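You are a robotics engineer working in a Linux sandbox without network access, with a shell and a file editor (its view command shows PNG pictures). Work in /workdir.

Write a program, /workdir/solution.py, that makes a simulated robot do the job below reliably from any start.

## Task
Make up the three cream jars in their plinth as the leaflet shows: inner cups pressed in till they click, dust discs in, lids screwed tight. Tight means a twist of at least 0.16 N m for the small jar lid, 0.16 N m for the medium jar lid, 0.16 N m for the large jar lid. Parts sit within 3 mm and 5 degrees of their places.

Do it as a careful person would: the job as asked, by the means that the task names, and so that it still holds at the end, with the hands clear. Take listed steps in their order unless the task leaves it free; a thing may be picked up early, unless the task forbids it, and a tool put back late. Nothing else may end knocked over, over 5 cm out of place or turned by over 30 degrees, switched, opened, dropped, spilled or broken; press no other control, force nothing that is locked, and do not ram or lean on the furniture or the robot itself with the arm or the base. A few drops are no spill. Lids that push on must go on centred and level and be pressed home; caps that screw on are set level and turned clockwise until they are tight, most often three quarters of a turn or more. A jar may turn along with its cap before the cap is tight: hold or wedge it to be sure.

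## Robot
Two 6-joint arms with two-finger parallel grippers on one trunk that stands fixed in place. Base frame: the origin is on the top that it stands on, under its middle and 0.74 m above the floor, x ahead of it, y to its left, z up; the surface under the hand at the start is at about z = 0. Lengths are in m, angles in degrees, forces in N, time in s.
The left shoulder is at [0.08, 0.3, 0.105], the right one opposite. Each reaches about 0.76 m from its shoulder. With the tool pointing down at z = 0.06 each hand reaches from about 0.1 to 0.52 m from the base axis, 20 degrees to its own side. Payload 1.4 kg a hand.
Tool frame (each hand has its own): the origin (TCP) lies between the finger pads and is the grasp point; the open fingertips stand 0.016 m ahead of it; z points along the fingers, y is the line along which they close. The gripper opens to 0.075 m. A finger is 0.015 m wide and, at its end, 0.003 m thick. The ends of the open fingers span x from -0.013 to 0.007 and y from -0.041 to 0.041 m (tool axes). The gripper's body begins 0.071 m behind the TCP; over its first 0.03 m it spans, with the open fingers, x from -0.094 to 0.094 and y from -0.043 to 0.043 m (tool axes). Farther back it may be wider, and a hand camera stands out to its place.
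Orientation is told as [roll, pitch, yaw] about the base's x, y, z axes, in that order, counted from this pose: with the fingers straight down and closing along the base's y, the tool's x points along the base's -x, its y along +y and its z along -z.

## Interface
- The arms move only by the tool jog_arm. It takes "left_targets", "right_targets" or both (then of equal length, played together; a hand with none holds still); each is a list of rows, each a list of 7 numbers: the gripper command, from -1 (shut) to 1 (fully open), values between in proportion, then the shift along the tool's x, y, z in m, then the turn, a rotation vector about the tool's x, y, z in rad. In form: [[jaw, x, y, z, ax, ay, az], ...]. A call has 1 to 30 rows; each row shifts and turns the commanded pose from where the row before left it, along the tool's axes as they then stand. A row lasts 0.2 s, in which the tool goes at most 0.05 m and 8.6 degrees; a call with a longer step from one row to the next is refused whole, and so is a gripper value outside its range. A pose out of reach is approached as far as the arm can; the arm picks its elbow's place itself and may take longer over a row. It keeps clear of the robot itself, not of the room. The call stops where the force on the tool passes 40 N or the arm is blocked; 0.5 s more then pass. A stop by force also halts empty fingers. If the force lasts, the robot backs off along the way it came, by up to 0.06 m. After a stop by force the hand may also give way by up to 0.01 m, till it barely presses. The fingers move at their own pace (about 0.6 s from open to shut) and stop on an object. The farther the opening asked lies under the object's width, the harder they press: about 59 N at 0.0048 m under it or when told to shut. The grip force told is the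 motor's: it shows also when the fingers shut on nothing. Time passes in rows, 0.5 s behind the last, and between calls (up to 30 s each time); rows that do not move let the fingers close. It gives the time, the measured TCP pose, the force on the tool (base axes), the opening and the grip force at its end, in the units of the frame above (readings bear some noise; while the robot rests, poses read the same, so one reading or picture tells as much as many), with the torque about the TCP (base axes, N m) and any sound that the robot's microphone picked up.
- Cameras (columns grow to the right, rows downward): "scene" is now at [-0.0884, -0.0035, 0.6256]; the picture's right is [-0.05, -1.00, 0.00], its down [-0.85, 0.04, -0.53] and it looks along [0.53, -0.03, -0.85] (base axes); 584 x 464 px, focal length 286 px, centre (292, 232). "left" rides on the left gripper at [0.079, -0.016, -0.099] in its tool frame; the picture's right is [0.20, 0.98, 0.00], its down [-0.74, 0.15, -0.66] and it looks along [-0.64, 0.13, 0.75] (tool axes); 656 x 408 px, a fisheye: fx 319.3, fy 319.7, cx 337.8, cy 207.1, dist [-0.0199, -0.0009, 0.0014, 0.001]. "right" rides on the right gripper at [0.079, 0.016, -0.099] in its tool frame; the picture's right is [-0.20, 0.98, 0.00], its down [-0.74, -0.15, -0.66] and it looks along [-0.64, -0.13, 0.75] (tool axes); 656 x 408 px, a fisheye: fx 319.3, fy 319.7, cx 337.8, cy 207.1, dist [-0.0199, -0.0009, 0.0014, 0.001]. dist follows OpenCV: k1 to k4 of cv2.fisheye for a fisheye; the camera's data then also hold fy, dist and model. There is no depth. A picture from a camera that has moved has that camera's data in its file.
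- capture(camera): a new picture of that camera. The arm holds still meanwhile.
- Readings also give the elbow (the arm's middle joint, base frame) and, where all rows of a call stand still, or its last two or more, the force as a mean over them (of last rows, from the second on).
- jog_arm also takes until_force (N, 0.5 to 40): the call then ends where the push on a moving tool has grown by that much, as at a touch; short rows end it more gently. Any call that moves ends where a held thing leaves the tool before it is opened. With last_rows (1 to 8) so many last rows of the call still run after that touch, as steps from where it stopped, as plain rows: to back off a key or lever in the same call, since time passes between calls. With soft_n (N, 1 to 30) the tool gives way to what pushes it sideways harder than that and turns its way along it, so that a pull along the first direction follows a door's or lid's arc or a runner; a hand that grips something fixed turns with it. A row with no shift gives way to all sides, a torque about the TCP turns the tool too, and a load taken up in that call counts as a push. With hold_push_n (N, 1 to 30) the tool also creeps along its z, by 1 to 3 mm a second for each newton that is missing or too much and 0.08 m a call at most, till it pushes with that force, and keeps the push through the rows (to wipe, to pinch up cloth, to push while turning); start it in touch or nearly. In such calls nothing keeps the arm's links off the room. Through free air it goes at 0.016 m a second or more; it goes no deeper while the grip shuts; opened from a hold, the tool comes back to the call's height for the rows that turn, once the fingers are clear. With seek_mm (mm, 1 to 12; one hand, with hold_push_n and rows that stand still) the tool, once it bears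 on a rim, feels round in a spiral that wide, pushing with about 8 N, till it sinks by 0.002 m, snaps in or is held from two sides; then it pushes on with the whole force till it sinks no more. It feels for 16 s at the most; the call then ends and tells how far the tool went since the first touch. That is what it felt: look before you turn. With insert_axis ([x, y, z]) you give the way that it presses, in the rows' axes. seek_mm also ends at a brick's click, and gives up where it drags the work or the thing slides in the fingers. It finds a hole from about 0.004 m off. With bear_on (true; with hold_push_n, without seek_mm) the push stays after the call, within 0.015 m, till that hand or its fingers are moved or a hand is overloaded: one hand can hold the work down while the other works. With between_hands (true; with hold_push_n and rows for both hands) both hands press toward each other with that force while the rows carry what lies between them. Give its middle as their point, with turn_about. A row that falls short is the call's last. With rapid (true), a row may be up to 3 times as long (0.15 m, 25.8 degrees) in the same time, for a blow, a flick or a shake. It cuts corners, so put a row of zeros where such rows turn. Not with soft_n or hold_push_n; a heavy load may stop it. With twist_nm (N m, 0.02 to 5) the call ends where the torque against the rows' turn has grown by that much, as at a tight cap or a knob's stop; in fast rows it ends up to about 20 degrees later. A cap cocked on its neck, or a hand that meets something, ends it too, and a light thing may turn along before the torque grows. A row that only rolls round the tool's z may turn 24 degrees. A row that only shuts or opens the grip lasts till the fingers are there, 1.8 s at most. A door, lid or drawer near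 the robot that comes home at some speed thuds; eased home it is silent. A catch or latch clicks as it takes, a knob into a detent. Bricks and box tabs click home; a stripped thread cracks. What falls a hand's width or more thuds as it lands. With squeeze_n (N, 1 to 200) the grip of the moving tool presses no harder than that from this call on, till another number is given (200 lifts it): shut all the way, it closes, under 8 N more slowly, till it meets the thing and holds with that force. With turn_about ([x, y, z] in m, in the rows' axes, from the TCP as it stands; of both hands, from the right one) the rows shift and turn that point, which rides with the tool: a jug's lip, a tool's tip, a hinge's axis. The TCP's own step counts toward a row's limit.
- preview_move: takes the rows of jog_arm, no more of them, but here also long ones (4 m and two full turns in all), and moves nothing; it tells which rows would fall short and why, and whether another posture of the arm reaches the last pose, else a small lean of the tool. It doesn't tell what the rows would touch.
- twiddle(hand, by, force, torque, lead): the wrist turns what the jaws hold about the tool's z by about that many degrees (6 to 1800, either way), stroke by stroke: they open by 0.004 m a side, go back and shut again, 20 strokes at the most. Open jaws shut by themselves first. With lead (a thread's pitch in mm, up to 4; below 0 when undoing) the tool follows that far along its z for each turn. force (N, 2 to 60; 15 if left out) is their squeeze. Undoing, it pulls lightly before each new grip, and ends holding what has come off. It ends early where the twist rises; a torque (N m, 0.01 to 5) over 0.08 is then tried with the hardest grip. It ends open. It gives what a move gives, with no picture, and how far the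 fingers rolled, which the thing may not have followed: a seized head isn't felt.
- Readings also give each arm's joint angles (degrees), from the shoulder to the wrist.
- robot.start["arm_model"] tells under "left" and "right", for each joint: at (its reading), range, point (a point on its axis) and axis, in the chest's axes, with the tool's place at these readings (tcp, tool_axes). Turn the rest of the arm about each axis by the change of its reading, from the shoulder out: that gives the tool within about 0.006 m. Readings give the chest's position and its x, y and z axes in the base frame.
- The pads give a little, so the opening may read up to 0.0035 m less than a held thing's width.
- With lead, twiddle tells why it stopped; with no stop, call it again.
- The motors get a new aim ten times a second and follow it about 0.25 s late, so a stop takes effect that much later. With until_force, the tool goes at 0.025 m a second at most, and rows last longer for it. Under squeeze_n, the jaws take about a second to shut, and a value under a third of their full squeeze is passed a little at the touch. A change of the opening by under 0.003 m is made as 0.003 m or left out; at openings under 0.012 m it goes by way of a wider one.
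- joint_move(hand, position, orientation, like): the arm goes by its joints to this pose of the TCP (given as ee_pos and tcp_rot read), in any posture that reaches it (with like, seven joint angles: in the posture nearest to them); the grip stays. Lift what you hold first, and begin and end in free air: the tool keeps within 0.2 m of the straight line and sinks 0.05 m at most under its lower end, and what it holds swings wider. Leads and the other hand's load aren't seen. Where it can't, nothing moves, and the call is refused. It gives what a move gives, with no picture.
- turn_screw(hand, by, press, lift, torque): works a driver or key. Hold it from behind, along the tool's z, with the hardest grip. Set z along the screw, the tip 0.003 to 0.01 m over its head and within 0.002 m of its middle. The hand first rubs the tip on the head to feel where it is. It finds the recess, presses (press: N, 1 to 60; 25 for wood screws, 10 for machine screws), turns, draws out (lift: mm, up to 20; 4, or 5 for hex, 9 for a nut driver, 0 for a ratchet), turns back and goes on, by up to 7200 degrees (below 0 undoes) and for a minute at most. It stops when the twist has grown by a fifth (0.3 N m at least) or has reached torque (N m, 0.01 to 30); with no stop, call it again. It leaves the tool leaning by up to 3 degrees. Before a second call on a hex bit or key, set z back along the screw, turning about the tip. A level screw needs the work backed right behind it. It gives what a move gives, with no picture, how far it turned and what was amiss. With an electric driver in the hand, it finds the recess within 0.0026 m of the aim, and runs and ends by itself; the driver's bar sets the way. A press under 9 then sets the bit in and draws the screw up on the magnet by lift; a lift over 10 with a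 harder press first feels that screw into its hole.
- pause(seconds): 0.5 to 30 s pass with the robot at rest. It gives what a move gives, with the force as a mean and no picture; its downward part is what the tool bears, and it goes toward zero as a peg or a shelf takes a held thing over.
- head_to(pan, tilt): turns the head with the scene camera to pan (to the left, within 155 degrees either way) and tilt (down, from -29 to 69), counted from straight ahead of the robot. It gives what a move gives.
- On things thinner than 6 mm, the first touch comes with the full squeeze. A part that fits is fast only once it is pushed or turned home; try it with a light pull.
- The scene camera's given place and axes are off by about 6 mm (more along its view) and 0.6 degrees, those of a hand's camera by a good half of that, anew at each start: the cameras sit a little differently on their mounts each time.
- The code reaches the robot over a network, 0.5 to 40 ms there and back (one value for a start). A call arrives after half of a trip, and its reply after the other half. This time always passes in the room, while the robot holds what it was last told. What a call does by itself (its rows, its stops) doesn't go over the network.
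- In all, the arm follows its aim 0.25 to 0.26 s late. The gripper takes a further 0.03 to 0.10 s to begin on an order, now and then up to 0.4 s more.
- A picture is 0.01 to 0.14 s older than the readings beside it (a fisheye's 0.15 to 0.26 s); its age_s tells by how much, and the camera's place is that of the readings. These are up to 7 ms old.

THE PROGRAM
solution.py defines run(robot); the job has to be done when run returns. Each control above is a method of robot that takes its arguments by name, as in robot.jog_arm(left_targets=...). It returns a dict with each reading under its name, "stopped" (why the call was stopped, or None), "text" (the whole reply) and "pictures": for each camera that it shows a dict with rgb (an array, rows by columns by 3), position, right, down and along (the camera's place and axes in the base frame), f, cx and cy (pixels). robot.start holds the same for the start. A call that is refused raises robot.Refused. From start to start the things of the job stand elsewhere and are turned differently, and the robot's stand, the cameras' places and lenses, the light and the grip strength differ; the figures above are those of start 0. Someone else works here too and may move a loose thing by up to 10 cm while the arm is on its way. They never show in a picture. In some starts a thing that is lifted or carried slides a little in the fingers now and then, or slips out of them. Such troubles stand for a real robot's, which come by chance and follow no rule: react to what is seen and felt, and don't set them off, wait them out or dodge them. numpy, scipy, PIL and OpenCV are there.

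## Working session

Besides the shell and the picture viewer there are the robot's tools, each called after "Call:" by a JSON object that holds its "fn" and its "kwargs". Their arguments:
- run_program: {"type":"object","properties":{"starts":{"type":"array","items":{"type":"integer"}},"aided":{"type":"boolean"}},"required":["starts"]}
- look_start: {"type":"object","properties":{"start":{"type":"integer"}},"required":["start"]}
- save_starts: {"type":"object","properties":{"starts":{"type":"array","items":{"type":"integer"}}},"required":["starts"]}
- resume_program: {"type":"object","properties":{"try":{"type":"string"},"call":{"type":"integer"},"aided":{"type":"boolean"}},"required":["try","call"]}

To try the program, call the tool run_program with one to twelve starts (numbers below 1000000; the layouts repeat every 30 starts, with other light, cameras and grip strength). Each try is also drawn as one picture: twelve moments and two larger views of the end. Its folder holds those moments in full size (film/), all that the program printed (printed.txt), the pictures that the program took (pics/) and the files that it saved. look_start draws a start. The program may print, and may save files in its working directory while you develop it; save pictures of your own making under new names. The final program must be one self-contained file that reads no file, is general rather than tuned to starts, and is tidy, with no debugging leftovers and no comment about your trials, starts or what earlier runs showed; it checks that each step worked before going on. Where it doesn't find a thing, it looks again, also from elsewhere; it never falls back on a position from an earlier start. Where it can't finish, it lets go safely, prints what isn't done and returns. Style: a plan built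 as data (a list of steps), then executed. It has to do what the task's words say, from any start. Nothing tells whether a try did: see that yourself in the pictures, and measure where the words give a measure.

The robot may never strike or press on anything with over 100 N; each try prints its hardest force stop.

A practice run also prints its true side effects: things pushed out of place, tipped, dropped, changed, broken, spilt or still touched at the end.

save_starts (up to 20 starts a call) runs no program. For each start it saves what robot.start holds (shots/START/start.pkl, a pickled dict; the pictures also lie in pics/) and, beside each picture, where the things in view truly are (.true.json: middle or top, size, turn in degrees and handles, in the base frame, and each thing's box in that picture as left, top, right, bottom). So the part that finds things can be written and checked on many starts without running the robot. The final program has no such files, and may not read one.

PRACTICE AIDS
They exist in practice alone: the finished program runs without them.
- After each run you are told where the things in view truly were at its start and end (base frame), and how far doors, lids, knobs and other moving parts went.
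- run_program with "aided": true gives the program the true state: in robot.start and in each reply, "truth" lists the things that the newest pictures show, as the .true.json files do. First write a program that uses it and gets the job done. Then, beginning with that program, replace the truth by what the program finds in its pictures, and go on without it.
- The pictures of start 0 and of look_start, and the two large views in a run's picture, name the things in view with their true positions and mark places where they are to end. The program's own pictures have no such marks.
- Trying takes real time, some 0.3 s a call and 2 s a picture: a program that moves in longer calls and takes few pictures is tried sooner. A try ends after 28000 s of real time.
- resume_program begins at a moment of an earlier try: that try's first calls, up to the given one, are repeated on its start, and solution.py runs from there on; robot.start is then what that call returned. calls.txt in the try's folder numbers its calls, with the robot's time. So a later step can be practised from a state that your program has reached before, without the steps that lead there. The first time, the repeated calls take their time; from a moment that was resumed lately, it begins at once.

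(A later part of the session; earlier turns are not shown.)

```bash
cd /workdir; cat src/d_arm.py
```

```text
from c_vision import *
# ---------------------------------------------------------------- the arm's chain and its errors

JOINTS = [0, 1, 3, 4, 5, 6]
# Errors of an arm: its base (shift, turn), its joints' zeros, its camera's mount (shift, turn).
ERROR_MEAN = np.r_[0.003, 0, -0.003, 0, -0.9 * DEG, 0, np.zeros(12)]
ERROR_SPREAD = np.r_[0.012, 0.01, 0.005, np.array([0.5, 0.5, 1, 0.7, 0.7, 0.7, 2.5, 2, 2.5]) * DEG,
                     [0.004] * 3, [0.25 * DEG] * 3]
VIEW_SPREAD = np.r_[[0.0005] * 3, [0.13 * DEG] * 3]
CALIBRATION_VIEWS, MOST_VIEWS = 8, 24
# The robot keeps balls round its hand (x, y, z, radius, and how they follow the fingers) off columns
# on its stand (x, y, top, radius). Both are given for the left arm.
NARROW = 0.02
GUARDS = np.array([[95, -19, -90, 19, 0], [-19, 0, -80, 58, 0], [-13, 0, -26, 45, 500], [-13, 0, -26, 45, -500],
                   [-57, 0, -83, 57, 400], [-57, 0, -83, 57, -400]]) / 1000
COLUMNS = np.array([[60, 300, 113, 50], [68, 225, 48, 20], [-3, 0, 54, 36], [-45, 0, 600, 12],
                    [68, -225, 48, 20], [60, -300, 400, 55]]) / 1000


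class Chain:
    """The arm's joints as the motors read them, and where the tool then truly is."""

    def __init__(self, start, side):
        model, chest = start["arm_model"][side], np.array(start["chest position"])
        axes = unit(np.array(model["axis"])[JOINTS])
        # In both arms, the first and the last joint are counted counter-clockwise from above.
        self.signs = np.array([np.sign(axes[0, 2]), 1, 1, 1, 1, np.sign(axes[5, 2])])
        self.points, self.axes = np.array(model["point"])[JOINTS] + chest, axes * self.signs[:, None]
        self.home = np.radians(model["at"])[JOINTS] * self.signs
        self.limits = np.sort(np.radians(model["range"])[JOINTS] * self.signs[:, None])
        self.limits[2, 0] = 30 * DEG       # a straighter elbow is hard to steer
        left, _, right = np.linalg.svd(np.array(model["tool_axes"]).T)
        self.tool = pose(left @ right, model["tcp"] + chest)
        self.told_mount = inverse(self.read(self.home)) @ camera_pose(start["pictures"][side])
        self.mirror = np.array([1, np.sign(self.points[0, 1]), 1])
        self.errors = ERROR_MEAN.copy()
        self.views, self.finger_views = [], []

    def links(self, joints):
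        M, points, axes = np.eye(4), [], []
        for point, axis, turn in zip(self.points, self.axes, joints - self.home):
            points.append(carry(M, point))
            axes.append(M[:3, :3] @ axis)
            R = rot(axis * turn)
            M = M @ pose(R, point - R @ point)
        return M @ self.tool, np.array(points), np.array(axes)

    def read(self, joints):
        return self.links(joints)[0]

    def true(self, joints, errors=None):
        errors = self.errors if errors is None else errors
        return step_pose(errors[:6]) @ self.read(joints + errors[6:12])

    def mount(self, errors=None):
        return step_pose((self.errors if errors is None else errors)[12:]) @ self.told_mount

    def solve(self, goal, joints):
        """The joints that read as this pose, or None."""
        for _ in range(14):
            M, points, axes = self.links(joints)
            miss = np.r_[goal[:3, 3] - M[:3, 3], 0.2 * rotvec(goal[:3, :3] @ M[:3, :3].T)]
            if np.linalg.norm(miss) < 2e-5:
                return joints
            slope = np.vstack([np.cross(axes, M[:3, 3] - points).T, 0.2 * axes.T])
            step = np.linalg.solve(slope.T @ slope + 1e-6 * np.eye(6), slope.T @ miss)
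            joints = joints + step * min(1, 0.5 / np.abs(step).max())
        return None

    def reach(self, goal):
        """The joints that truly bring the tool to this pose, whatever their limits, or None."""
        out = carry(goal @ inverse(self.tool), self.points[3]) - self.points[0]
        shoulder, elbow = (np.interp(np.hypot(*out[:2]), (0.12, 0.36, 0.47), angles) * DEG
                           for angles in ((-32, 21, 45), (140, 90, 55)))
        lean = np.arcsin(np.clip(goal[:3, 2] @ heading(bearing(out)), -1, 1))
        roll = wrap(np.arctan2(-goal[0, 1], goal[1, 1]) - bearing(out))
        guess = np.array([bearing(out), shoulder, elbow, np.pi - shoulder - elbow - lean, np.pi / 2, roll])
        if abs(roll) > 145 * DEG:
            return None
        joints = self.solve(inverse(step_pose(self.errors[:6])) @ goal, guess)
        return None if joints is None else joints - self.errors[6:12]

    def room(self, joints, opening=NARROW):
        """How far the joints are from their limits, or about how far from bringing the hand to a column."""
        if joints is None:
            return -np.inf
        balls = GUARDS[:, :3] + np.outer(GUARDS[:, 4], Y_AXIS) * max(0, opening - NARROW)
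        apart = carry(self.read(joints), balls * self.mirror)[:, None] * self.mirror - COLUMNS[:, :3]
        gaps = np.linalg.norm(apart.clip((-1, -1, 0), None), axis=2) - GUARDS[:, 3:4] - COLUMNS[:, 3]
        return min(*(joints - self.limits[:, 0]), *(self.limits[:, 1] - joints), gaps.min() / 0.2)

    def learn_fingers(self, seen, info):
        """Takes in a view of the fingers: the tool's pose as seen from the camera."""
        spread = np.linalg.inv(info + np.eye(6)) + np.diag(VIEW_SPREAD ** 2) / 4
        self.finger_views.append((inverse(seen), np.linalg.cholesky(np.linalg.inv(spread)).T))
        self.adjust()

    def learn_plinth(self, joints, seen, info, plinth):
        """Takes in a view of the plinth: its pose as seen from the camera at these joints."""
        spread = np.linalg.inv(info + np.eye(6)) + np.diag(VIEW_SPREAD ** 2)
        self.views.append((joints, inverse(seen), np.linalg.cholesky(np.linalg.inv(spread)).T, plinth))
        if len(self.views) > MOST_VIEWS:
            apart = [min(np.linalg.norm(a[0] - b[0]) for b in self.views if b is not a) for a in self.views]
            self.views.pop(int(np.argmin(apart)))
        self.adjust()

    def adjust(self):
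        def misfit(errors):
            mount = self.mount(errors)
            rows = [weight @ pose_step(back @ inverse(self.true(joints, errors) @ mount) @ plinth)
                    for joints, back, weight, plinth in self.views]
            rows += [weight @ pose_step(back @ inverse(mount)) for back, weight in self.finger_views]
            return np.concatenate(rows + [(errors - ERROR_MEAN) / ERROR_SPREAD])

        self.errors = least_squares(misfit, self.errors, x_scale=ERROR_SPREAD, loss="soft_l1", f_scale=2,
                                    max_nfev=6 if len(self.views) < 10 else 3).x


# ---------------------------------------------------------------- moving an arm

OPEN = 0.075
PLAY = 0.13 * DEG           # backlash of the first joint, to either side
ROW_SHIFT, ROW_TURN = 0.035, 8 * DEG
JOINT_MARGIN = 1.5 * DEG


class Trouble(Exception):
    """A step did not go as it should."""


class Arm:
    """One arm. Its poses are the tool's true ones, in the room."""

    def __init__(self, robot, side):
        self.robot, self.side, self.sign = robot, side, 1 if side == "left" else -1
        self.chain = Chain(robot.start, side)
        self.base = self.chain.points[0] * (1, 1, 0)
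        self.trim = np.eye(4)        # what the last look found amiss with the calibration here
        self.jaw, self.play, self.joints = OPEN, np.zeros(6), self.chain.home
        self.held, self.grip = None, None       # the part in the fingers and its pose in the tool's frame
        self.span = 0.0                         # its width between them
        self.snaps = 0
        self.take(robot.start)

    def take(self, reply):
        roll, pitch, yaw = np.radians(reply[f"{self.side}_tcp_rot"])
        self.read = pose(rot(UP * yaw) @ rot(Y_AXIS * pitch) @ rot(X_AXIS * roll) @ TOOL_DOWN,
                         reply[f"{self.side}_ee_pos"])
        rounded = np.radians(reply[f"{self.side}_joint angles"])[JOINTS] * self.chain.signs
        joints = self.chain.solve(self.read, rounded)
        joints = rounded if joints is None else joints
        self.play[0] = np.clip(self.play[0] - (joints[0] - self.joints[0]), -PLAY, PLAY)
        self.joints = joints
        self.short = f"{self.side} hand out of reach" in reply["text"]
        self.opening = reply[f"{self.side}_gripper_width"]
        self.snaps += any(told.startswith("heard") and "snap" in told for told in reply["text"].splitlines())
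        return reply

    @property
    def tool(self):
        return self.trim @ self.chain.true(self.joints + self.play)

    def joints_for(self, goal):
        return self.chain.reach(inverse(self.trim) @ goal)

    def reaches(self, goal, margin=JOINT_MARGIN):
        return self.chain.room(self.joints_for(goal)) > margin

    def azimuth(self, point):
        return bearing(point - self.base)

    def leaned(self, goal, pivot=None, most=44 * DEG, margin=JOINT_MARGIN):
        """The pose, leaning outward about a point as far as the arm needs to reach it, or None."""
        across = np.cross(heading(self.azimuth(goal[:3, 3])), UP)
        for lean in np.r_[0:6 * DEG:DEG, 6 * DEG:44 * DEG:2 * DEG]:
            other = turned(goal, rot(across * lean), goal[:3, 3] if pivot is None else pivot)
            if lean <= most and self.reaches(other, margin):
                return other
        return None

    def targets(self, steps):
        return {f"{self.side}_targets": [[2 * self.jaw / OPEN - 1, *map(float, step)] for step in steps]}

    def allows(self, goal):
        """Asks the robot whether it would let the tool get to a pose."""
        reads = [self.read, *map(self.chain.read, np.linspace(self.joints, self.joints_for(goal), 7)[1:])]
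        reply = self.robot.preview_move(**self.targets(pose_step(inverse(a) @ b) for a, b in zip(reads, reads[1:])))
        return "6" not in str(reply.get(f"{self.side} hand would fall short", "")).split("(")[0]

    def jog(self, steps, **options):
        """Plays steps of the tool in its own axes, and gives the last reply."""
        for first in range(0, len(steps), 30):
            reply = self.take(self.robot.jog_arm(**self.targets(steps[first:first + 30]), **options))
            if self.held and "left the tool" in (reply["stopped"] or ""):
                self.lose()
            if reply["stopped"] or self.short:
                break
        return reply

    def take_posture(self, joints):
        """Goes to a posture joint by joint, which frees an arm that is stuck at its joints' ends."""
        read = self.chain.read(joints)
        R = read[:3, :3] @ TOOL_DOWN
        angles = np.degrees([np.arctan2(R[2, 1], R[2, 2]), -np.arcsin(R[2, 0]), bearing(R[:, 0])])
        like = np.insert(np.degrees(joints * self.chain.signs), 2, 0)
        self.take(self.robot.joint_move(hand=self.side, position=read[:3, 3].tolist(), orientation=angles.tolist(),
                                        like=like.tolist()))

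    def lose(self):
        """Notes where the held part left the fingers."""
        part, self.held = self.held, None
        part.trace = carry(self.tool @ self.grip, part.shape.middle)
        self.spread(self.span + 0.012)
        raise Trouble("it slipped out of the fingers")

    def check_hold(self):
        if self.opening < max(0.0012, self.span - 0.012):
            self.lose()

    def masks(self, eye, point):
        """Whether the arm stands between an eye and a point."""
        joints = self.chain.links(self.joints)[1]
        bones = np.vstack([np.linspace(a, b, 8) for a, b in zip([self.base, *joints], joints)])
        return np.linalg.norm(np.cross(bones - eye, unit(point - eye)), axis=1).min() < 0.04

    def follow(self, reads, pace=1.0, **options):
        """Goes through poses as the motors read them."""
        steps = []
        for A, B in zip([self.read, *reads], reads):
            step = pose_step(inverse(A) @ B)
            count = int(max(np.linalg.norm(step[:3]) / ROW_SHIFT, np.linalg.norm(step[3:]) / ROW_TURN) / pace) + 1
            marks = [between(A, B, k / count) for k in range(count + 1)]
            steps += [pose_step(inverse(a) @ b) for a, b in zip(marks, marks[1:])]
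        return self.jog(steps, **options)

    def glide(self, goal, pace=1.0, **options):
        """Goes straight to a pose near by."""
        joints = self.joints_for(goal)
        if joints is None:
            return self.follow([self.read @ inverse(self.tool) @ goal], pace, **options)
        return self.follow([self.chain.read(joints - self.play)], pace, **options)

    def miss(self, goal, point=(0, 0, 0)):
        """By how much a point of the tool, and the tool's bearing, fall short of a goal."""
        tool = self.tool
        return carry(goal, point) - carry(tool, point), np.linalg.norm(rotvec(goal[:3, :3] @ tool[:3, :3].T))

    def settle(self, goal, within, point=(0, 0, 0), height=0.0015, tries=8):
        """Creeps up on a pose against the joints' friction; tells whether it got there."""
        for attempt in range(tries + 1):
            shift, turn = self.miss(goal, point)
            if np.hypot(*shift[:2]) < within and abs(shift[2]) < height and turn < 0.9 * DEG:
                return True
            if attempt == tries or self.glide(goal)["stopped"]:
                return False

    def draw(self, goal):
        """Goes to a pose near by, and keeps on till the soft joints have followed."""
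        way = unit(self.miss(goal)[0])
        for _ in range(4):
            if self.glide(goal, 0.5)["stopped"] or self.short or self.miss(goal)[0] @ way < 0.003:
                break

    def feel_to(self, goal, point, force):
        """Goes gently to a pose near by, and tells whether it got there without meeting anything."""
        touches = 0
        for _ in range(6):
            touches += bool(self.glide(goal, 0.3, until_force=force)["stopped"])
            if touches > 1 or np.linalg.norm(self.miss(goal, point)[0]) < 0.004:
                break
        return np.linalg.norm(self.miss(goal, point)[0]) < 0.006

    def ease(self):
        """Takes off the push that the soft joints keep from a press."""
        self.still(12, hold_push_n=1)

    def still(self, rows, **options):
        return self.jog(np.zeros((rows, 6)), **options)

    def spread(self, opening):
        self.jaw = float(np.clip(opening, 0, OPEN))
        self.still(2)

    def shut(self, squeeze):
        self.jaw = 0.0
        if self.still(6, squeeze_n=squeeze)[f"{self.side}_finger_force"] < 0.6 * squeeze:
            self.still(4)
```

```bash
cd /workdir; cat dev/lg.sh; bash dev/lg.sh 030_start23 560 590 200; echo ------; bash dev/lg.sh 030_start19 650 672 200
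```

```text
#!/bin/bash
# lg.sh run from to [width]: a log between two call numbers, without the plinth lines
awk -v a=$2 -v b=$3 '$1>=a && $1<=b' /workdir/runs/$1/log.txt | grep -v "   plinth" | cut -c1-${4:-170}
561 730   survey ['sdisc'] none []
561 730   choose small dust disc [344.2 -11.6  41.6] t18 ['left', 'right'] ('right', 'pitch 0', 0.020499999999999997)
563 743   choose small dust disc [344.2 -11.6  41.6] t18 ['left', 'right'] ('right', 'pitch 0', 0.020499999999999997)
567 750   survey [] none []
567 750   choose small dust disc [344.2 -11.6  41.6] t18 ['left', 'right'] ('right', 'pitch 0', 0.020499999999999997)
573 758   poise True small dust disc [344.1 -12.   43.5] t17 s0.84/31  TRUE [348.  -7.  43.] t18 y-110.0 [0.03, 0.056]
578 762   unsettled [ 0.3 -0.1 -3.1] 0.3
581 766    ! jog_arm stopped in row 2 (right hand): the force on the tool passed its limit at 62 [] {'until_force': 10}
590 774   shut r p[340.9 -18.2  57.6] ff11.7 q6 26 room 33 F[0.81, 1.52, 3.35] M0.03 w2.5
------
652 780   survey ['ldisc', 'sdisc'] none []
652 780   choose small dust disc [334.3 120.3  42.8] t16 ['left'] ('left', 'pitch 0', 0.0145)
655 791   survey ['sdisc', 'ldisc'] none []
655 791   choose small dust disc [334.2 120.5  43.4] t16 ['left'] ('left', 'pitch 0', 0.0145)
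661 800   poise True small dust disc [334.8 119.7  41.8] t16 s0.83/69  TRUE [324. 113.  43.] t16 y-11.0 [0.03, 0.056]
666 805   unsettled [-0.6  1.2 -3.5] 0.6
667 806    ! jog_arm stopped in row 2 (left hand): the force on the tool passed its limit at 52  [] {'until_force': 10}
```

```bash
cd /workdir; bash dev/lg.sh 030_start5 1085 1420 210 | grep -v "survey\|choose" | head -90
```

```text
1088 1342   shut r p[ 372.9 -221.3   44.6] ff32.8 q6 -65 room 49 F[0.58, 0.67, -0.18] M0.02 w56.5
1092 1345   grip True s0.54/42 [-12.3  -0.6  18.6] [44.3  0.9] w56.5
1095 1348    ! jog_arm  ['heard: thud'] {}
1095 1348 DROPPED large jar lid [ 372.2 -221.5  139.1]
1096 1349   lose TROUBLE it slipped out of the fingers
1096 1349   travel TROUBLE it slipped out of the fingers
1096 1349   set_down TROUBLE it slipped out of the fingers
1110 1368   poise True large jar lid [ 373.9 -225.6   38.9] t91 s0.58/50  TRUE [ 380. -225.   37.] t90 y46.0 [-0.003, 0.077]
1120 1379   shut r p[ 378.4 -231.9   48.1] ff32.4 q6 -28 room 14 F[1.82, -0.63, -0.14] M-0.01 w57.1
1123 1381   grip True s0.64/33 [11.8  0.3 16.5] [-48.2   0.2] w57.1
1128 1388   grip True s0.72/37 [11.8 -0.3 17.4] [-48.8  -0.1] w57.1
1137 1397   released r p[ 197.5 -164.7   87.6] ff0.0 q6 -55 room 17 F[0.6, -0.8, -1.6] M0.03 w74.0
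1137 1397   set down r p[ 197.5 -164.7   87.6] ff0.0 q6 -55 room 17 F[0.6, -0.8, -1.6] M0.03 w74.0
1146 1405   poise True large jar lid [ 235.9 -164.    23.3] t1 s0.54/48  TRUE [ 240. -164.   21.] t180 y109.0 [0.008, 0.033]
1152 1412   shut r p[ 236.  -163.5   35. ] ff34.4 q6 -6 room 19 F[-1.39, -0.85, 0.02] M0.0 w56.3
1156 1414   grip True s0.55/39 [ 0.4 -0.1 23.9] [-1.3 -1.3] w56.3
1161 1422   grip True s0.48/35 [ 1.5 -0.3 23.5] [-1.8  0.6] w56.3
1161 1422   jar s0.68/12 [-0.6 -0.1  0.   0.   0.  -0. ]
1167 1426   unsettled [-0.1 -0.6 -2.5] 0.4
1169 1427   grip True s0.47/35 [ 2.1  0.1 23. ] [-2.3  0.1] w56.3
1169 1427   jar s0.65/11 [-0.6 -0.1  0.   0.   0.  -0. ]
1169 1427   lined [ 0.5 -0.  21. ] tilt 0.8 r p[343.9 -30.7 104.4] ff33.7 q6 96 room 12 F[-1.87, -1.74, 8.39] M-0.01 w56.3
1192 1444   lower False lid [0. 0. 0.] [ 0.6  0.5 19.4] r p[344.1 -30.7 102.8] ff33.8 q6 96 room 13 F[-1.6, -3.0, 20.2] M-0.05 w56.3
1200 1450   grip True s0.48/36 [ 1.5 -0.5 23.6] [-1.8  0.7] w56.3
1200 1450   jar s0.64/12 [-0.6 -0.1  0.   0.   0.  -0. ]
1206 1455   unsettled [-0.1 -0.8 -2.9] 0.5
1208 1456   grip True s0.46/34 [ 1.8  0.  23.2] [-2.   0.1] w56.3
1208 1456   jar s0.68/11 [-0.6 -0.1  0.   0.   0.  -0. ]
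1208 1456   lined [ 0.1  0.2 21.3] tilt 0.5 r p[343.8 -30.7 104.9] ff34.0 q6 96 room 12 F[-0.33, -0.01, 6.39] M0.0 w56.3
1231 1473   lower False lid [0. 0. 0.] [ 0.6  0.1 19.4] r p[344.3 -31.1 103. ] ff33.8 q6 96 room 13 F[-2.5, -0.4, 18.6] M-0.02 w56.3
1238 1477   grip True s0.47/35 [ 1.7  0.  23.3] [-1.9  0. ] w56.3
1238 1477   jar s0.79/14 [-0.6 -0.1  0.   0.   0.  -0. ]
1244 1482   unsettled [-0.  -0.3 -3.3] 0.3
1246 1483   grip True s0.44/32 [ 1.6  0.3 23.1] [-1.6 -0.4] w56.3
1246 1483   jar s0.60/13 [-0.6 -0.1  0.   0.   0.  -0. ]
1246 1483   lined [-0.2  0.2 21.5] tilt 0.2 r p[343.8 -30.9 105. ] ff33.3 q6 96 room 13 F[-1.97, -1.41, 4.17] M-0.02 w56.3
1269 1500   lower False lid [-0.8 -1.1 -0. ] [-0.3 -1.1 19.4] r p[343.5 -32.2 103. ] ff33.6 q6 96 room 14 F[-1.1, 0.1, 17.3] M0.04 w56.3
1277 1506   grip True s0.47/34 [ 0.7 -0.6 24.2] [-1.   0.7] w56.3
1277 1506   jar s0.57/12 [-0.6 -0.1  0.   0.   0.  -0. ]
1283 1510   unsettled [-0.  -0.6 -2.5] 0.3
1285 1511   grip True s0.47/35 [ 2.1 -0.1 23.2] [-2.4  0.5] w56.3
1285 1511   jar s0.73/12 [-0.6 -0.1  0.   0.   0.  -0. ]
1285 1511   lined [ 0.9 -0.5 21.4] tilt 1.5 r p[344.1 -31.2 105. ] ff33.8 q6 95 room 12 F[-0.55, -0.25, 4.83] M-0.02 w56.3
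1308 1528   lower False lid [ 0.8  1.1 -0. ] [ 1.   1.8 19.8] r p[344.6 -29.4 103.3] ff33.8 q6 96 room 12 F[-1.8, -2.5, 16.8] M-0.01 w56.3
1316 1534   grip True s0.48/35 [ 1.8 -0.  23.3] [-2.   0.1] w56.3
1316 1534   jar s0.49/10 [-0.6 -0.1  0.   0.   0.  -0. ]
1322 1538   unsettled [ 0.1 -0.1 -3.1] 0.6
1324 1540   grip True s0.46/34 [ 2.2  0.2 23. ] [-2.5 -0.2] w56.3
1324 1540   jar s0.63/12 [-0.6 -0.1  0.   0.   0.  -0. ]
1324 1540   lined [ 0.4 -0.5 21.4] tilt 0.8 r p[343.8 -31.4 104.8] ff33.3 q6 96 room 13 F[-0.62, -0.41, 6.67] M0.02 w56.3
1347 1556   lower False lid [ 1.1 -0.8 -0. ] [ 2.  -0.4 19.4] r p[345.6 -31.4 102.7] ff33.9 q6 96 room 13 F[-2.5, -0.6, 18.4] M0.01 w56.3
1354 1561   grip True s0.46/34 [ 1.8  0.1 23. ] [-1.9 -0. ] w56.3
1354 1561   jar s0.61/13 [-0.6 -0.1  0.   0.   0.  -0. ]
1360 1566   unsettled [ 0.2 -1.3 -3.4] 0.4
1362 1567   grip True s0.47/35 [ 1.  -0.6 24.1] [-1.5  0.9] w56.3
1362 1567   jar s0.56/11 [-0.6 -0.1  0.   0.   0.  -0. ]
1368 1571   unsettled [-2.   0.  -1.6] 0.9
1370 1572   grip True s0.44/33 [ 2.   0.2 23.2] [-2.3 -0.2] w56.3
1370 1572   jar s0.62/19 [-0.6 -0.1  0.   0.   0.  -0. ]
1376 1577   unsettled [-1.3  0.5 -1.8] 0.3
1378 1578   grip True s0.47/34 [ 2.1  0.2 23. ] [-2.4 -0.1] w56.3
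1378 1578   jar s0.49/10 [-0.6 -0.1  0.   0.   0.  -0. ]
1384 1582   lined [ 0.5  0.1 19.5] tilt 0.3 r p[344.1 -30.9 102.8] ff33.9 q6 96 room 13 F[0.2, 0.1, 19.1] M-0.01 w56.3
1407 1599   lower False lid [-1.1  0.8  0.1] [-1.4  1.1 12.4] r p[342.3 -30.   95.7] ff33.8 q6 96 room 14 F[-1.2, -1.3, 29.4] M-0.05 w56.3
1416 1605   grip True s0.50/36 [ 0.4 -0.5 24.2] [-0.9  0.2] w56.3
1416 1605   jar s0.63/12 [-0.6 -0.1  0.   0.   0.  -0. ]
```

```bash
cd /workdir; cat dev/drop.py; cat dev/trace.py; cat dev/pic.py
```

```text
# ======== development: lets some parts go in mid-carry, to exercise the recovery
_follow = Arm.follow
_drops = {}
def _fo(arm, reads, *a, **k):
    if 'rng' not in _drops:
        rng = _drops['rng'] = np.random.default_rng(int(_rb.start['pictures']['scene']['rgb'].sum()) % 100000)
        _drops['todo'] = {(kind, int(rng.integers(3))) for kind in ('jar', 'cup', 'disc', 'lid')}
        _L('DROPS', _drops['todo'])
    p = arm.held
    if p and (p.kind, p.size) in _drops['todo'] and len(reads) > 2 and not k:
        _drops['todo'].remove((p.kind, p.size))
        _follow(arm, reads[:int(_drops['rng'].integers(1, len(reads) + 1))], *a)
        arm.jaw = min(OPEN, arm.span + 0.012)
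        way = arm.tool[:3, :3].T @ heading(_drops['rng'].uniform(0, 7)) * _drops['rng'].uniform(0, 0.012)
        arm.held = None; arm.jog([np.r_[way, 0, 0, 0]] * 3); arm.held = p
        _L('DROPPED', p.name, arm.tool[:3, 3] * 1e3)
        arm.lose()
    return _follow(arm, reads, *a, **k)
Arm.follow = _fo
# ======== development tracing (not part of the final program)
import time as _time, traceback as _tb, pickle as _pk, os as _os
np.set_printoptions(precision=1, suppress=True, linewidth=250)
_S = np.r_[[1e3] * 3, [1 / DEG] * 3]
_LOG = open('log.txt', 'w', buffering=1)
class _R:
    def __init__(s, robot, most=5000): s._r, s.n, s.most, s.start, s.Refused, s.truth, s.t = robot, 0, most, robot.start, robot.Refused, {}, 0
    def __getattr__(s, k):
        f = getattr(s._r, k)
        def g(*a, **kw):
            s.n += 1
            if s.n > s.most or _time.time() - _T0 > 3600: raise SystemExit('too many calls')
            r = f(*a, **kw); s.t = r.get('time', s.t); s.last = r['text']
            s.truth.update({t['name']: t for t in r.get('truth') or []}); s.shown = [t['name'] for t in r.get('truth') or []]
            ex = [l[:5] + l[-85:] if 'reach' in l else l for l in r['text'].split('\n') if l.startswith('heard') or 'out of reach' in l]
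            if r.get('stopped') or ex: _L('   !', k, (r.get('stopped') or '')[:75], ex, {a: b for a, b in kw.items() if 'targets' not in a})
            return r
        return g
def _L(*a): print(_rb.n, '%.0f' % _rb.t, *a, file=_LOG)
def _wrap(name, after, owner=None):
    old = getattr(owner, name) if owner else globals()[name]
    def new(*a, **k):
        try: r = old(*a, **k)
        except Trouble as e: _L(' ', name, 'TROUBLE', e); raise
        after(r, *a, **k); return r
    setattr(owner, name, new) if owner else globals().__setitem__(name, new)
_take = Arm.take
def _tk(a, r): a.reply = r; return _take(a, r)
Arm.take = _tk
def _st(arm):
    r, s = arm.reply, arm.side
    return f"{s[0]} p{arm.tool[:3, 3] * 1e3} ff{r[s + '_finger_force']} q6 {arm.joints[5] / DEG:.0f} room {arm.chain.room(arm.joints) / DEG:.0f} F{r.get(s + '_mean force') or r[s + '_ft_force']} M{r[s + '_moment'][2]} w{arm.opening * 1e3:.1f}"
def _pp(p): return p.name + (' None' if p.pose is None else f' {p.middle * 1e3} t{tilt(p.pose) / DEG:.0f}')
def _tt(p):
    t = _rb.truth.get(p.name)
    return '' if not t else f" TRUE {np.array(t['centre']) * 1e3} t{t['tilt']} y{t['yaw']} {t['foot_top_z']}"
_last = {}
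_find = Picture.find
def _f(s, shape, *a, **k):
    r = _find(s, shape, *a, **k); _last[id(PLINTH if isinstance(shape, Group) else shape)] = r; _last['pic'] = s; return r
Picture.find = _f
def _sup(shape): r = _last.get(id(shape)); return '' if r is None else f's{r.support:.2f}/{r.count}'
def _show(shape, name):
    pic, fit = _last['pic'], _last[id(shape)]
    im = cv2.resize(np.uint8(pic.rgb), None, fx=2, fy=2, interpolation=cv2.INTER_CUBIC)
    pic.blockers = pic.blockers[:1]
    for p in pic.edges(shape, fit.pose)[1]: cv2.circle(im, tuple(np.int32(((p + .5) * 2 - .5) * 8)), 6, (0, 255, 255), -1, cv2.LINE_AA, 3)
    cv2.imwrite(f'v{_rb.n:04d}_{name}.jpg', im[..., ::-1])
_wrap('survey', lambda r, pic, b, loose, *a: _L('  survey', [p.name[0] + p.kind for p in r], 'none', [p.name[0] + p.kind for p in loose if p.pose is None]))
_wrap('overview', lambda r, c: _L(' overview', '; '.join(_pp(p) for p in c.bench.loose() if not p.sure)), Cell)
_wrap('choose', lambda r, c, p, s, *x: _L('  choose', _pp(p), [a.side for a in s], r and (r.arm.side, 'pitch %.0f' % (angle(r.hold[:3, 2], -UP) / DEG), r.opening)), Cell)
_wrap('poise', lambda r, c, p, g: _L('  poise', r, _pp(p), _sup(p.shape), _tt(p)), Cell)
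_wrap('allows', lambda r, a, g: r or _L('  DISALLOWED', a.side, g[:3, 3] * 1e3, _rb.last[:200]), Arm)
_wrap('take_posture', lambda r, a, j: _L('  POSTURE', _st(a), (a.joints - j) / DEG), Arm)
_wrap('travel', lambda r, *a: None)
_wrap('make_room', lambda r, c, p: _L('  MADE ROOM'), Cell)
_wrap('shut', lambda r, a, s: _L('  shut', _st(a)), Arm)
_wrap('settle', lambda r, a, g, w, pt=(0, 0, 0), *x, **k: r or _L('  unsettled', a.miss(g, pt)[0] * 1e3, '%.1f' % (a.miss(g)[1] / DEG)), Arm)
_wrap('study_grip', lambda r, a, pic: (_L('  grip', r, _sup(a.held.shape), a.grip[:3, 3] * 1e3, a.grip[:2, 2] / DEG, 'w%.1f' % (a.opening * 1e3)), _last[id(a.held.shape)].support < .55 and _show(a.held.shape, 'grip')))
_wrap('sight_jar', lambda r, pic, b, j: _L('  jar', _sup(j.shape), pose_step(inverse(b.seat(j)) @ j.pose) * _S))
_wrap('anchor', lambda r, a, b, *x: _L('   plinth', _sup(PLINTH), 'views', len(a.chain.views), pose_step(inverse(b.plinth) @ a.trim @ b.plinth) * _S))
_wrap('move_plinth', lambda r, b, p: _L('  PLINTH MOVED', p[:3, 3] * 1e3, bearing(p[:3, 0]) / DEG), Bench)
_wrap('line_up', lambda r, c, a, y: _L('  lined', (a.tool @ a.grip)[:3, 3] * 1e3 - c.bench.seat(a.held)[:3, 3] * 1e3, 'tilt %.1f' % (tilt(a.tool @ a.grip) / DEG), _st(a)))
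_wrap('lower', lambda r, c, a, y, k: _L('  lower', r, a.held.kind, k * 1e3, (a.tool @ a.grip)[:3, 3] * 1e3 - c.bench.seat(a.held)[:3, 3] * 1e3, _st(a)))
_wrap('sight_seated', lambda r, c, a, p: (_L('  seated', p.kind, (p.pose[:2, 3] - c.bench.seat(p)[:2, 3]) * 1e3 if r else None, r and 'h%.1f t%.1f' % (r[0] * 1e3, r[1] / DEG), _sup(p.shape), _tt(p)), _last[id(p.shape)].support < .55 and _show(p.shape, 'seated')))
_wrap('stroke', lambda r, c, a, l, *x, **k: _L('  stroke %.0f' % (r[0] / DEG), r[1], _st(a), 'off', (a.tool[:2, 3] - c.bench.stack(l)[0].pose[:2, 3]) * 1e3))
_wrap('set_down', lambda r, c, a, t: _L('  set down', _st(a)), Cell)
_wrap('calibrate', lambda r, c, a: _L(' errors', a.chain.errors[:6] * _S, a.chain.errors[6:12] / DEG, a.chain.errors[12:] * _S))
_wrap('study_fingers', lambda r, a, d: _L(' fingers', r, _sup(hand_shape(round(a.opening, 4)))))
_still = Arm.still
def _s(a, n, **k):
    r = _still(a, n, **k)
    if k.get('hold_push_n', 0) > 6: _L('  push', k['hold_push_n'], _st(a))
    return r
Arm.still = _s
_wrap('ease', lambda r, a: _L('  eased', _st(a)), Arm)
_wrap('release', lambda r, c, a, *x: _L('  released', _st(a)), Cell)
_wrap('lose', lambda r, a: None, Arm)
_wrap('take', lambda r, c, p, g: None, Cell)
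_carry = carry_out
def carry_out(cell, step):
    _L('STEP', step.name); r = _carry(cell, step); _L('DONE' if r else 'FAILED', step.name, 'real %.0f' % (_time.time() - _T0)); return r
_run = run
def run(robot):
    global _rb, _T0
    _T0 = _time.time(); _rb = _R(robot)
    try: _run(_rb)
    except BaseException: _tb.print_exc(file=_LOG); print(_tb.format_exc()[-600:])
    print('calls', _rb.n, 'time %.0f' % _rb.t, 'real %.0f' % (_time.time() - _T0))
_STATES = open('states.pkl', 'wb')
_tag = ['']
def _dump(pic, b, arm):
    if b.plinth is None: return
    _pk.dump(dict(n=_rb.n, tag=_tag[0], side=arm.side if arm else 'scene', camera=pic.camera, tool=arm and arm.tool, opening=arm and arm.opening,
                  held=arm and arm.held and ((arm.held.kind, arm.held.size), arm.grip), plinth=b.plinth, board=b.board, leaflet=(b.leaflet[0].solids[0].vertices, b.leaflet[1]),
                  parts={k: (p.pose, p.sure, p.home, p.trace) for k, p in b.parts.items()}, truth=dict(_rb.truth), shown=list(_rb.shown)), _STATES); _STATES.flush()
_wrap('snap', lambda r, a, b: _dump(r, b, a))
_wrap('scene', lambda r, c: _dump(r, c.bench, None), Cell)
"pic.py run call...: the picture files of these capture calls"
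import sys,glob,os
d='/workdir/runs/'+sys.argv[1]
caps=[int(l.split()[0]) for l in open(d+'/calls.txt') if 'capture' in l]
files=sorted((f for f in glob.glob(d+'/pics/*.png') if not os.path.basename(f).startswith('000')),key=lambda f:int(os.path.basename(f).split('_')[0]))
if len(files)!=len(caps): print('count differs',len(files),len(caps),file=sys.stderr)
print(*[files[max(i for i,c in enumerate(caps) if c<=int(a))] for a in sys.argv[2:]])
```

```bash
cd /workdir; cat src/f_search.py; cat dev/states.py
```

```text
from e_bench import *
# ---------------------------------------------------------------- finding the plinth and the parts

MAP_POINTS = np.insert(np.mgrid[-0.12:0.62:0.002, -0.62:0.62:0.002].transpose(1, 2, 0), 2, 0.025, axis=2)
# The support that bears a loose part out. A lid's wall mirrors what is round it, and so hardly shows.
FOUND = {"jar": 0.56, "cup": 0.56, "disc": 0.56, "lid": 0.48}
GLIMPSED = dict.fromkeys(FOUND, 0.35)      # and the support that makes a place worth a closer look
# The share of a part that shows its colour even so: a glare bleaches a lid, a cup's bore may lie in the dark.
FILLED = {"jar": 0.85, "cup": 0.55, "disc": 0.85, "lid": 0.35}
# The leans of a fallen part, in groups that are searched together, and the step from side to side.
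FALLS = (((20, 42, 64), 20), ((87,), 10), ((106, 132, 156), 20))
SIGHT = 0.34         # how far a hand camera tells parts apart


def find_plinth(picture, blockers=()):
    """The plinth's pose from a picture of the whole bench, or None."""
    guesses = [pose(rot(UP * turn * DEG), (x, y, PLINTH_TOP))
               for x in (0.22, 0.32, 0.42) for y in np.arange(-0.2, 0.21, 0.1) for turn in range(-24, 25, 6)]

    def level(guess):
        return near(pose(rot(UP * bearing(guess[:3, 0])), (*guess[:2, 3], PLINTH_TOP)),
                    (0.02, 0.02, 0.0005), (0.001, 0.001, 0.1))

    fit = picture.find(PLINTH, guesses, 0.06, level, blockers, keep=5)
    return flattened(fit.pose) if fit.support > 0.35 else None


def find_leaflet(picture, bench):
    """Notes the leaflet's pose from a picture of the whole bench, if it shows there."""
    usual = bench.board @ pose(p=LEAFLET_NEAR)
    guesses = [usual @ pose(rot(UP * turn * DEG), Y_AXIS * y)
               for y in np.arange(-0.12, 0.13, 0.04) for turn in (-4, 0, 4)]
    upright = near(usual, (0.01, 0.1, 0.001), (0.002, 0.002, 0.05))
    fit = picture.find(leaflet_shape(LEAFLET_HALF, 0.0), guesses, 0.03, lambda _: upright)
    if fit.support > 0.45 and fit.breadth > 0.12:
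        bench.leaflet = leaflet_shape(LEAFLET_HALF, 0.016), fit.pose


def flattened(plinth):
    return pose(rot(UP * bearing(plinth[:3, 0])), (*plinth[:2, 3], PLINTH_TOP))


@functools.cache
def ring_filter(radius):
    y, x = np.mgrid[-20:21, -20:21]
    turn, weight = np.arctan2(y, x), np.exp(-0.5 * ((np.hypot(x, y) - radius) / 1.2) ** 2)
    waves = np.array([-np.cos(turn), -np.sin(turn), np.cos(2 * turn), np.sin(2 * turn)])
    return np.float32(waves * weight / weight.sum() / 2)


def shades(rgb):
    """The colour key of the parts that each pixel could belong to, or -1."""
    red, green, blue = np.moveaxis(np.log(rgb + 12), -1, 0)
    return np.select([green - blue > 0.3, red - green > 0.17, (red > 4.1) & (red - green > -0.12)],
                     [GOLD.argmax(), PINK.argmax(), LIGHT.argmax()], -1)


def right_colour(picture, bench, part, place):
    """How fully (0 to 1) the picture fills a part's outline with its colour."""
    pixels = picture.edges(part.shape, place, bench.things([part]))[1]
    if len(pixels) < 8:
        return 0.0
    weights = shares(pixels)
    inside = [np.int32(pixels + (weights @ pixels - pixels) * share + 0.5) for share in (0.15, 0.45)]
    filled = np.mean([weights @ (shades(picture.rgb[at[:, 1], at[:, 0]]) == part.colour) for at in inside])
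    return min(1.0, filled / FILLED[part.kind])


def blobs(picture, bench):
    """Roundish patches of about a part's size, the clearest first: their colours and places."""
    pixels = np.float32(picture.pixels(MAP_POINTS))
    overhead = cv2.remap(np.float32(picture.channels / picture.faint), pixels, None, cv2.INTER_LINEAR,
                         borderMode=cv2.BORDER_REPLICATE)
    rgb = cv2.remap(picture.rgb, pixels, None, cv2.INTER_LINEAR)
    colour, shade = shades(cv2.blur(rgb, (9, 9))), shades(rgb)
    colour[cv2.blur(np.float32(shade == GOLD.argmax()), (17, 17)) > FILLED["lid"]] = GOLD.argmax()
    hollow = (colour < 0) & (cv2.blur(np.float32(shade == LIGHT.argmax()), (29, 29)) > 0.6)
    colour[hollow] = LIGHT.argmax()
    slopes = np.array(np.gradient(cv2.GaussianBlur(overhead, (0, 0), 0.8), axis=(1, 0)))
    x, y = slopes / (np.hypot(*slopes) + 0.4)
    planes, sign, roundness = (x, y, x * x - y * y, 2 * x * y), np.where(hollow, -1, 1)[..., None], 0.0
    for radius in (7, 8.5, 10, 11.5, 13, 14.5, 16):
        terms = [cv2.filter2D(plane, -1, kernel) for plane, kernel in zip(planes, ring_filter(radius))]
        roundness = np.maximum(roundness, sign * sum(terms[:2]) + sum(terms[2:]))
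    score = np.take_along_axis(roundness, colour[..., None], 2)[..., 0] * (picture.covers(pixels) & (colour >= 0))
    peaks = (score == cv2.dilate(score, np.ones((15, 15)))) & (score > 0.14)
    order = np.argsort(-score[peaks])
    colours, points = colour[peaks][order], MAP_POINTS[peaks][order]
    shown = bench.on_table(points) & ~picture.hidden(points, [bench.leaflet], -0.01)
    return list(zip(colours[shown], points[shown]))


def landed(bench, part, R, point):
    """The pose of a part that is turned like this and let down over a point."""
    place = pose(R, (*point[:2], 0.0)) @ pose(p=-part.shape.middle)
    corners = carry(place, part.shape.corners)
    floor = np.where(bench.on_plinth(corners) & bench.on_plinth(point), PLINTH_TOP, bench.ground(corners, -0.003))
    for other in bench.parts.values():
        if other.home:
            over_it = np.linalg.norm(corners[:, :2] - other.pose[:2, 3], axis=1) < other.half - 0.004
            floor = np.maximum(floor, over_it * (other.pose[2, 3] + other.height - 0.008 * (other.kind == "disc")))
    return shifted(place, UP * (floor - corners[:, 2]).max())


def spins(part, count=4):
    return [rot(UP * part.period * k / count) for k in range(count)] if part.period else [np.eye(3)]


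def standing_turns(bench, part, point):
    """The ways a part may stand near a point, also on the board's edge."""
    leans = [np.zeros(3)]
    outside, local = bench.off_board(point), carry(inverse(bench.board), point)
    for axis in (0, 1):
        if abs(outside[axis]) < part.half + 0.012 and outside[1 - axis] < part.half + 0.012:
            leans += [np.cross(UP, bench.board[:3, axis]) * np.sign(local[axis]) * lean * DEG for lean in (12, 24)]
    return [rot(lean) @ spin for lean in leans for spin in spins(part)]


def fallen_turns(leans, step):
    """Ways a part may have fallen: by these leans, to every side in about such steps."""
    return [rot(UP * side) @ rot(X_AXIS * lean) for lean in np.radians(leans)
            for side in np.linspace(0, 2 * np.pi, round(360 / step * np.sin(lean)), endpoint=False)]


def first_rest(picture, bench, part, point):
    """Where the line of sight through a point first comes as low as a part may rest."""
    eye = picture.camera[:3, 3]
    for height in np.arange(0.09, point[2], -0.004):
        spot = eye + (point - eye) * (height - eye[2]) / (point[2] - eye[2])
        if bench.on_plinth(spot) and carry(landed(bench, part, np.eye(3), spot), part.shape.middle)[2] > height:
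            return spot
    return point


def resting(bench, part, guess):
    """A prior: about this pose, with the part's lowest point on the ground."""
    about = near(guess, 0.01, 10 * DEG)
    if bench.on_plinth(carry(guess, part.shape.middle)):
        return about

    def prior(place):
        corners = carry(place, part.shape.corners)
        return np.r_[about(place), (corners[:, 2] - bench.ground(corners, -0.003)).min() / 0.0015]
    return prior


def shows_through(picture, bench, part, place):
    """Whether the picture shows edges of the plinth and its contents that a part at this place would hide."""
    fixed = [(other.shape, other.pose) for other in bench.parts.values() if other.home and other is not part]
    points, pixels, normals, keys, _ = picture.edges(Group([(PLINTH, bench.plinth), *fixed]), np.eye(4))
    behind = picture.hidden(points, [(part.shape, place)], -0.0004)
    if behind.sum() < 15:
        return False
    offsets, clear = picture.measure(pixels[behind], normals[behind], keys[behind], 1.5)
    return np.mean(clear * np.exp(-0.5 * offsets ** 2)) > 0.38


def follow_up(picture, bench, part, guesses, reach, keep=2):
    """Fits a resting part by its edges."""
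    fit = picture.find(part.shape, guesses, reach, lambda guess: resting(bench, part, guess),
                       bench.things([part]), keep)
    fit.support = min(fit.support, 3.5 * fit.breadth)
    return fit


def refind(picture, bench, part, guesses, reach, keep=2):
    """The same, with its support cut down where the picture puts it in doubt."""
    fit = follow_up(picture, bench, part, guesses, reach, keep)
    fit.support *= min(right_colour(picture, bench, part, fit.pose), fit.count / 40)
    if bench.on_plinth(fit.pose[:3, 3], 0.02) and shows_through(picture, bench, part, fit.pose):
        fit.support = 0.0
    return fit


def recognise(picture, bench, part, point):
    """Fits a part near a point, as it usually stands or lies."""
    falls = fallen_turns([40 if part.kind == "disc" else 87], 30)
    standing, fallen = (refind(picture, bench, part, [landed(bench, part, R, point) for R in turns], 0.02)
                        for turns in (standing_turns(bench, part, point), falls))
    return fallen if fallen.evidence > standing.evidence + 10 and fallen.support > standing.support + 0.05 else standing


def scrutinise(picture, bench, part, point):
    """Fits a part near a point, however it lies."""
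    standing, fits = standing_turns(bench, part, point), []
    upturned = [R @ rot(X_AXIS * np.pi) for R in standing]
    nudges = [turned(np.eye(4), rot(heading(side * DEG) * lean * DEG) @ spin, part.shape.middle)
              for lean, sides in ((0, [0]), (12, range(0, 360, 60))) for side in sides for spin in spins(part)]
    for turns in [standing, upturned, *itertools.starmap(fallen_turns, FALLS)]:
        rough = follow_up(picture, bench, part, [landed(bench, part, R, point) for R in turns], 0.02, 5).pose
        fits.append(refind(picture, bench, part, [rough @ nudge for nudge in nudges], 0.006, 3))
    if part.pose is not None:
        fits.append(refind(picture, bench, part, [part.pose], 0.003))
    return max(fits, key=lambda fit: fit.count * fit.support ** 0.5 + 4 * (abs(fit.pose[2, 2]) > 0.99))


def in_view(picture, bench, part, place):
    return (np.linalg.norm(place[:3, 3] - picture.camera[:3, 3]) < SIGHT - 0.03
            and picture.edges(part.shape, place, bench.things([part]))[4] > 0.8)


def survey(picture, bench, loose, wanted=None):
    """Brings the loose parts in a hand camera's picture up to date, and gives those that it shows.

    The wanted part is sought with more care, and on the plinth too."""
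    shown, hints = [], [(part.colour, part.trace) for part in loose if part.trace is not None]
    for part in loose:
        if part.pose is not None and in_view(picture, bench, part, part.pose):
            fit = refind(picture, bench, part, [part.pose], 0.01) if part.sure else None
            if fit and fit.support > FOUND[part.kind]:
                part.pose = fit.pose
                shown.append(part)
            else:
                hints.append((part.colour, part.middle))
                part.pose, part.sure = None, False
    if any(part.pose is None for part in loose):
        patches = hints + [(colour, point) for colour, point in blobs(picture, bench)
                           if np.linalg.norm(point - picture.camera[:3, 3]) < SIGHT]
        beside = [(colour, point) for colour, point in patches if not bench.on_plinth(point, -0.004)]
        found = seek(picture, bench, [part for part in loose if not part.sure], beside, recognise, 3)
        if wanted in found:
            wanted.pose = scrutinise(picture, bench, wanted, wanted.middle).pose
        elif wanted and wanted.pose is None:
            patches = [(colour, spot) for colour, point in patches if colour == wanted.colour
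                       for spot in (point, first_rest(picture, bench, wanted, point))]
            found += seek(picture, bench, [wanted], patches, scrutinise, 7)
        for part in found:
            part.sure = True
        shown += found
    return shown


def seek(picture, bench, sought, patches, method, spare, least=FOUND):
    """Matches parts with the patches of a picture that no other part accounts for; gives those matched."""
    known = [part for part in bench.parts.values() if part.pose is not None and part not in sought and not part.home]
    kept, matches = {part: part.pose for part in sought}, []
    for part in sought:
        part.pose = None
    for colour in {part.colour for part in sought if kept[part] is None}:
        parts, points = [part for part in sought if part.colour == colour], []
        for shade, point in patches:
            if (shade == colour and all(np.linalg.norm(point[:2] - other[:2]) > 0.012 for other in points)
                    and all(np.linalg.norm(point - other.middle) > other.half + 0.008
                            for other in known if other.colour == colour)):
                points.append(point)
        fits = [[method(picture, bench, part, point) for point in points[:len(parts) + spare]] for part in parts]
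        matches += assign(parts, fits, [least[part.kind] + 0.1 * (kept[part] is not None) for part in parts])
    for part in sought:
        part.pose = kept[part]
    for part, fit in matches:
        part.pose = fit.pose
    return [part for part, _ in matches]


def assign(parts, fits, least):
    """Gives each part at most one of its fits, and no two parts the same place."""
    worth = np.array([[fit.count * (fit.support - bar) * (fit.view > 0.65) for fit in row]
                      for row, bar in zip(fits, least)]).clip(0)
    for first, second in itertools.combinations(range(worth.shape[1]), 2):
        best = worth.argmax(0)
        a, b = (carry(fits[best[k]][k].pose, parts[best[k]].shape.middle) for k in (first, second))
        if np.linalg.norm(a - b) < 0.028 and worth[:, second].any():
            for row, values in zip(fits, worth):
                if values[second] > values[first]:
                    row[first], values[first] = row[second], values[second]
                values[second] = 0
    return [(parts[i], fits[i][j]) for i, j in zip(*linear_sum_assignment(-worth)) if worth[i, j] > 0]
"loads the states that the dev build saved: states(run) -> list; scene_of(state) -> bench, picture"
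import os; os.environ['OMP_NUM_THREADS']='1'; os.environ['OPENBLAS_NUM_THREADS']='1'
import sys,glob,json,pickle,time
sys.path.insert(0,'/workdir/src')
from j_steps import *
import j_steps
from PIL import Image
cv2.setNumThreads(1)
np.set_printoptions(precision=1,suppress=True,linewidth=200)
KEY={p.name:k for k,p in Bench().parts.items()}
def states(run):
    d='/workdir/runs/'+run; out=[]
    caps=[int(l.split()[0]) for l in open(d+'/calls.txt') if 'capture' in l]
    files=sorted((f for f in glob.glob(d+'/pics/*.png') if not os.path.basename(f).startswith('000')),key=lambda f:int(os.path.basename(f).split('_')[0]))
    with open(d+'/states.pkl','rb') as f:
        while True:
            try: s=pickle.load(f)
            except Exception: break
            s['run']=run; s['file']=files[max(i for i,c in enumerate(caps) if c<=s['n'])]; out.append(s)
    return out
def load(f):
    d=json.load(open(f[:-4]+'.json')); d['rgb']=np.array(Image.open(f).convert('RGB')); return d
_B=Bench()
def scene_of(s):
    b=_B; b.plinth,b.board=s['plinth'],s['board']
    b.leaflet=(obstacle(Hull(s['leaflet'][0])),s['leaflet'][1])
    for k,(pose_,sure,home,trace) in s['parts'].items():
        p=b.parts[k]; p.pose,p.sure,p.home,p.trace=pose_,sure,home,trace
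    pic=Picture(load(s['file']),s['camera'])
    if s['side']!='scene':
        pic.blockers=[(hand_shape(round(s['opening'],3)),s['tool'])]
        if s['held']: pic.blockers.append((b.parts[s['held'][0]].shape,s['tool']@s['held'][1]))
    return b,pic
def true_at(s,name):
    "true centre in the room's frame"
    t=s['truth']['jar plinth']; P=pose(rot(UP*(t['yaw']+90)*DEG),(*t['centre'][:2],PLINTH_TOP))
    return carry(s['plinth']@inverse(P),np.array(s['truth'][name]['centre']))
def crop(pic,at,fits=(),half=50,k=3,text='',bench=None,part=None):
    c=np.int32(pic.pixels(at)); big=np.pad(np.uint8(pic.rgb),((200,200),(200,200),(0,0)))
    c=c.clip(-100,pic.size+100)
    im=cv2.resize(big[c[1]+200-half:c[1]+200+half,c[0]+200-half:c[0]+200+half],None,fx=k,fy=k,interpolation=cv2.INTER_CUBIC)
    for shape,place in fits:
        _,pix,nrm,keys,_=pic.edges(shape,place,bench.things([part]) if bench else ())
        if len(pix)==0: continue
        off,clear=pic.measure(pix,nrm,keys,1.5)
        for p,o,cl in zip(pix,off,clear):
            v=float(cl*np.exp(-.5*(o/.7)**2)); cv2.circle(im,tuple(np.int32((p+.5-c+half)*k*8)),10,(255*(1-v),255*v,0),-1,cv2.LINE_AA,3)
    for i,l in enumerate(text.split('\n')): cv2.putText(im,l,(2,11+12*i),0,.4,(0,0,0),3); cv2.putText(im,l,(2,11+12*i),0,.4,(0,255,255),1)
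    return im
def sheet(tiles,cols,path='/tmp/m.png'):
    tiles=list(tiles); tiles+= [tiles[0]*0]*(-len(tiles)%cols)
    cv2.imwrite(path,np.vstack([np.hstack(tiles[i:i+cols]) for i in range(0,len(tiles),cols)])[...,::-1])
```

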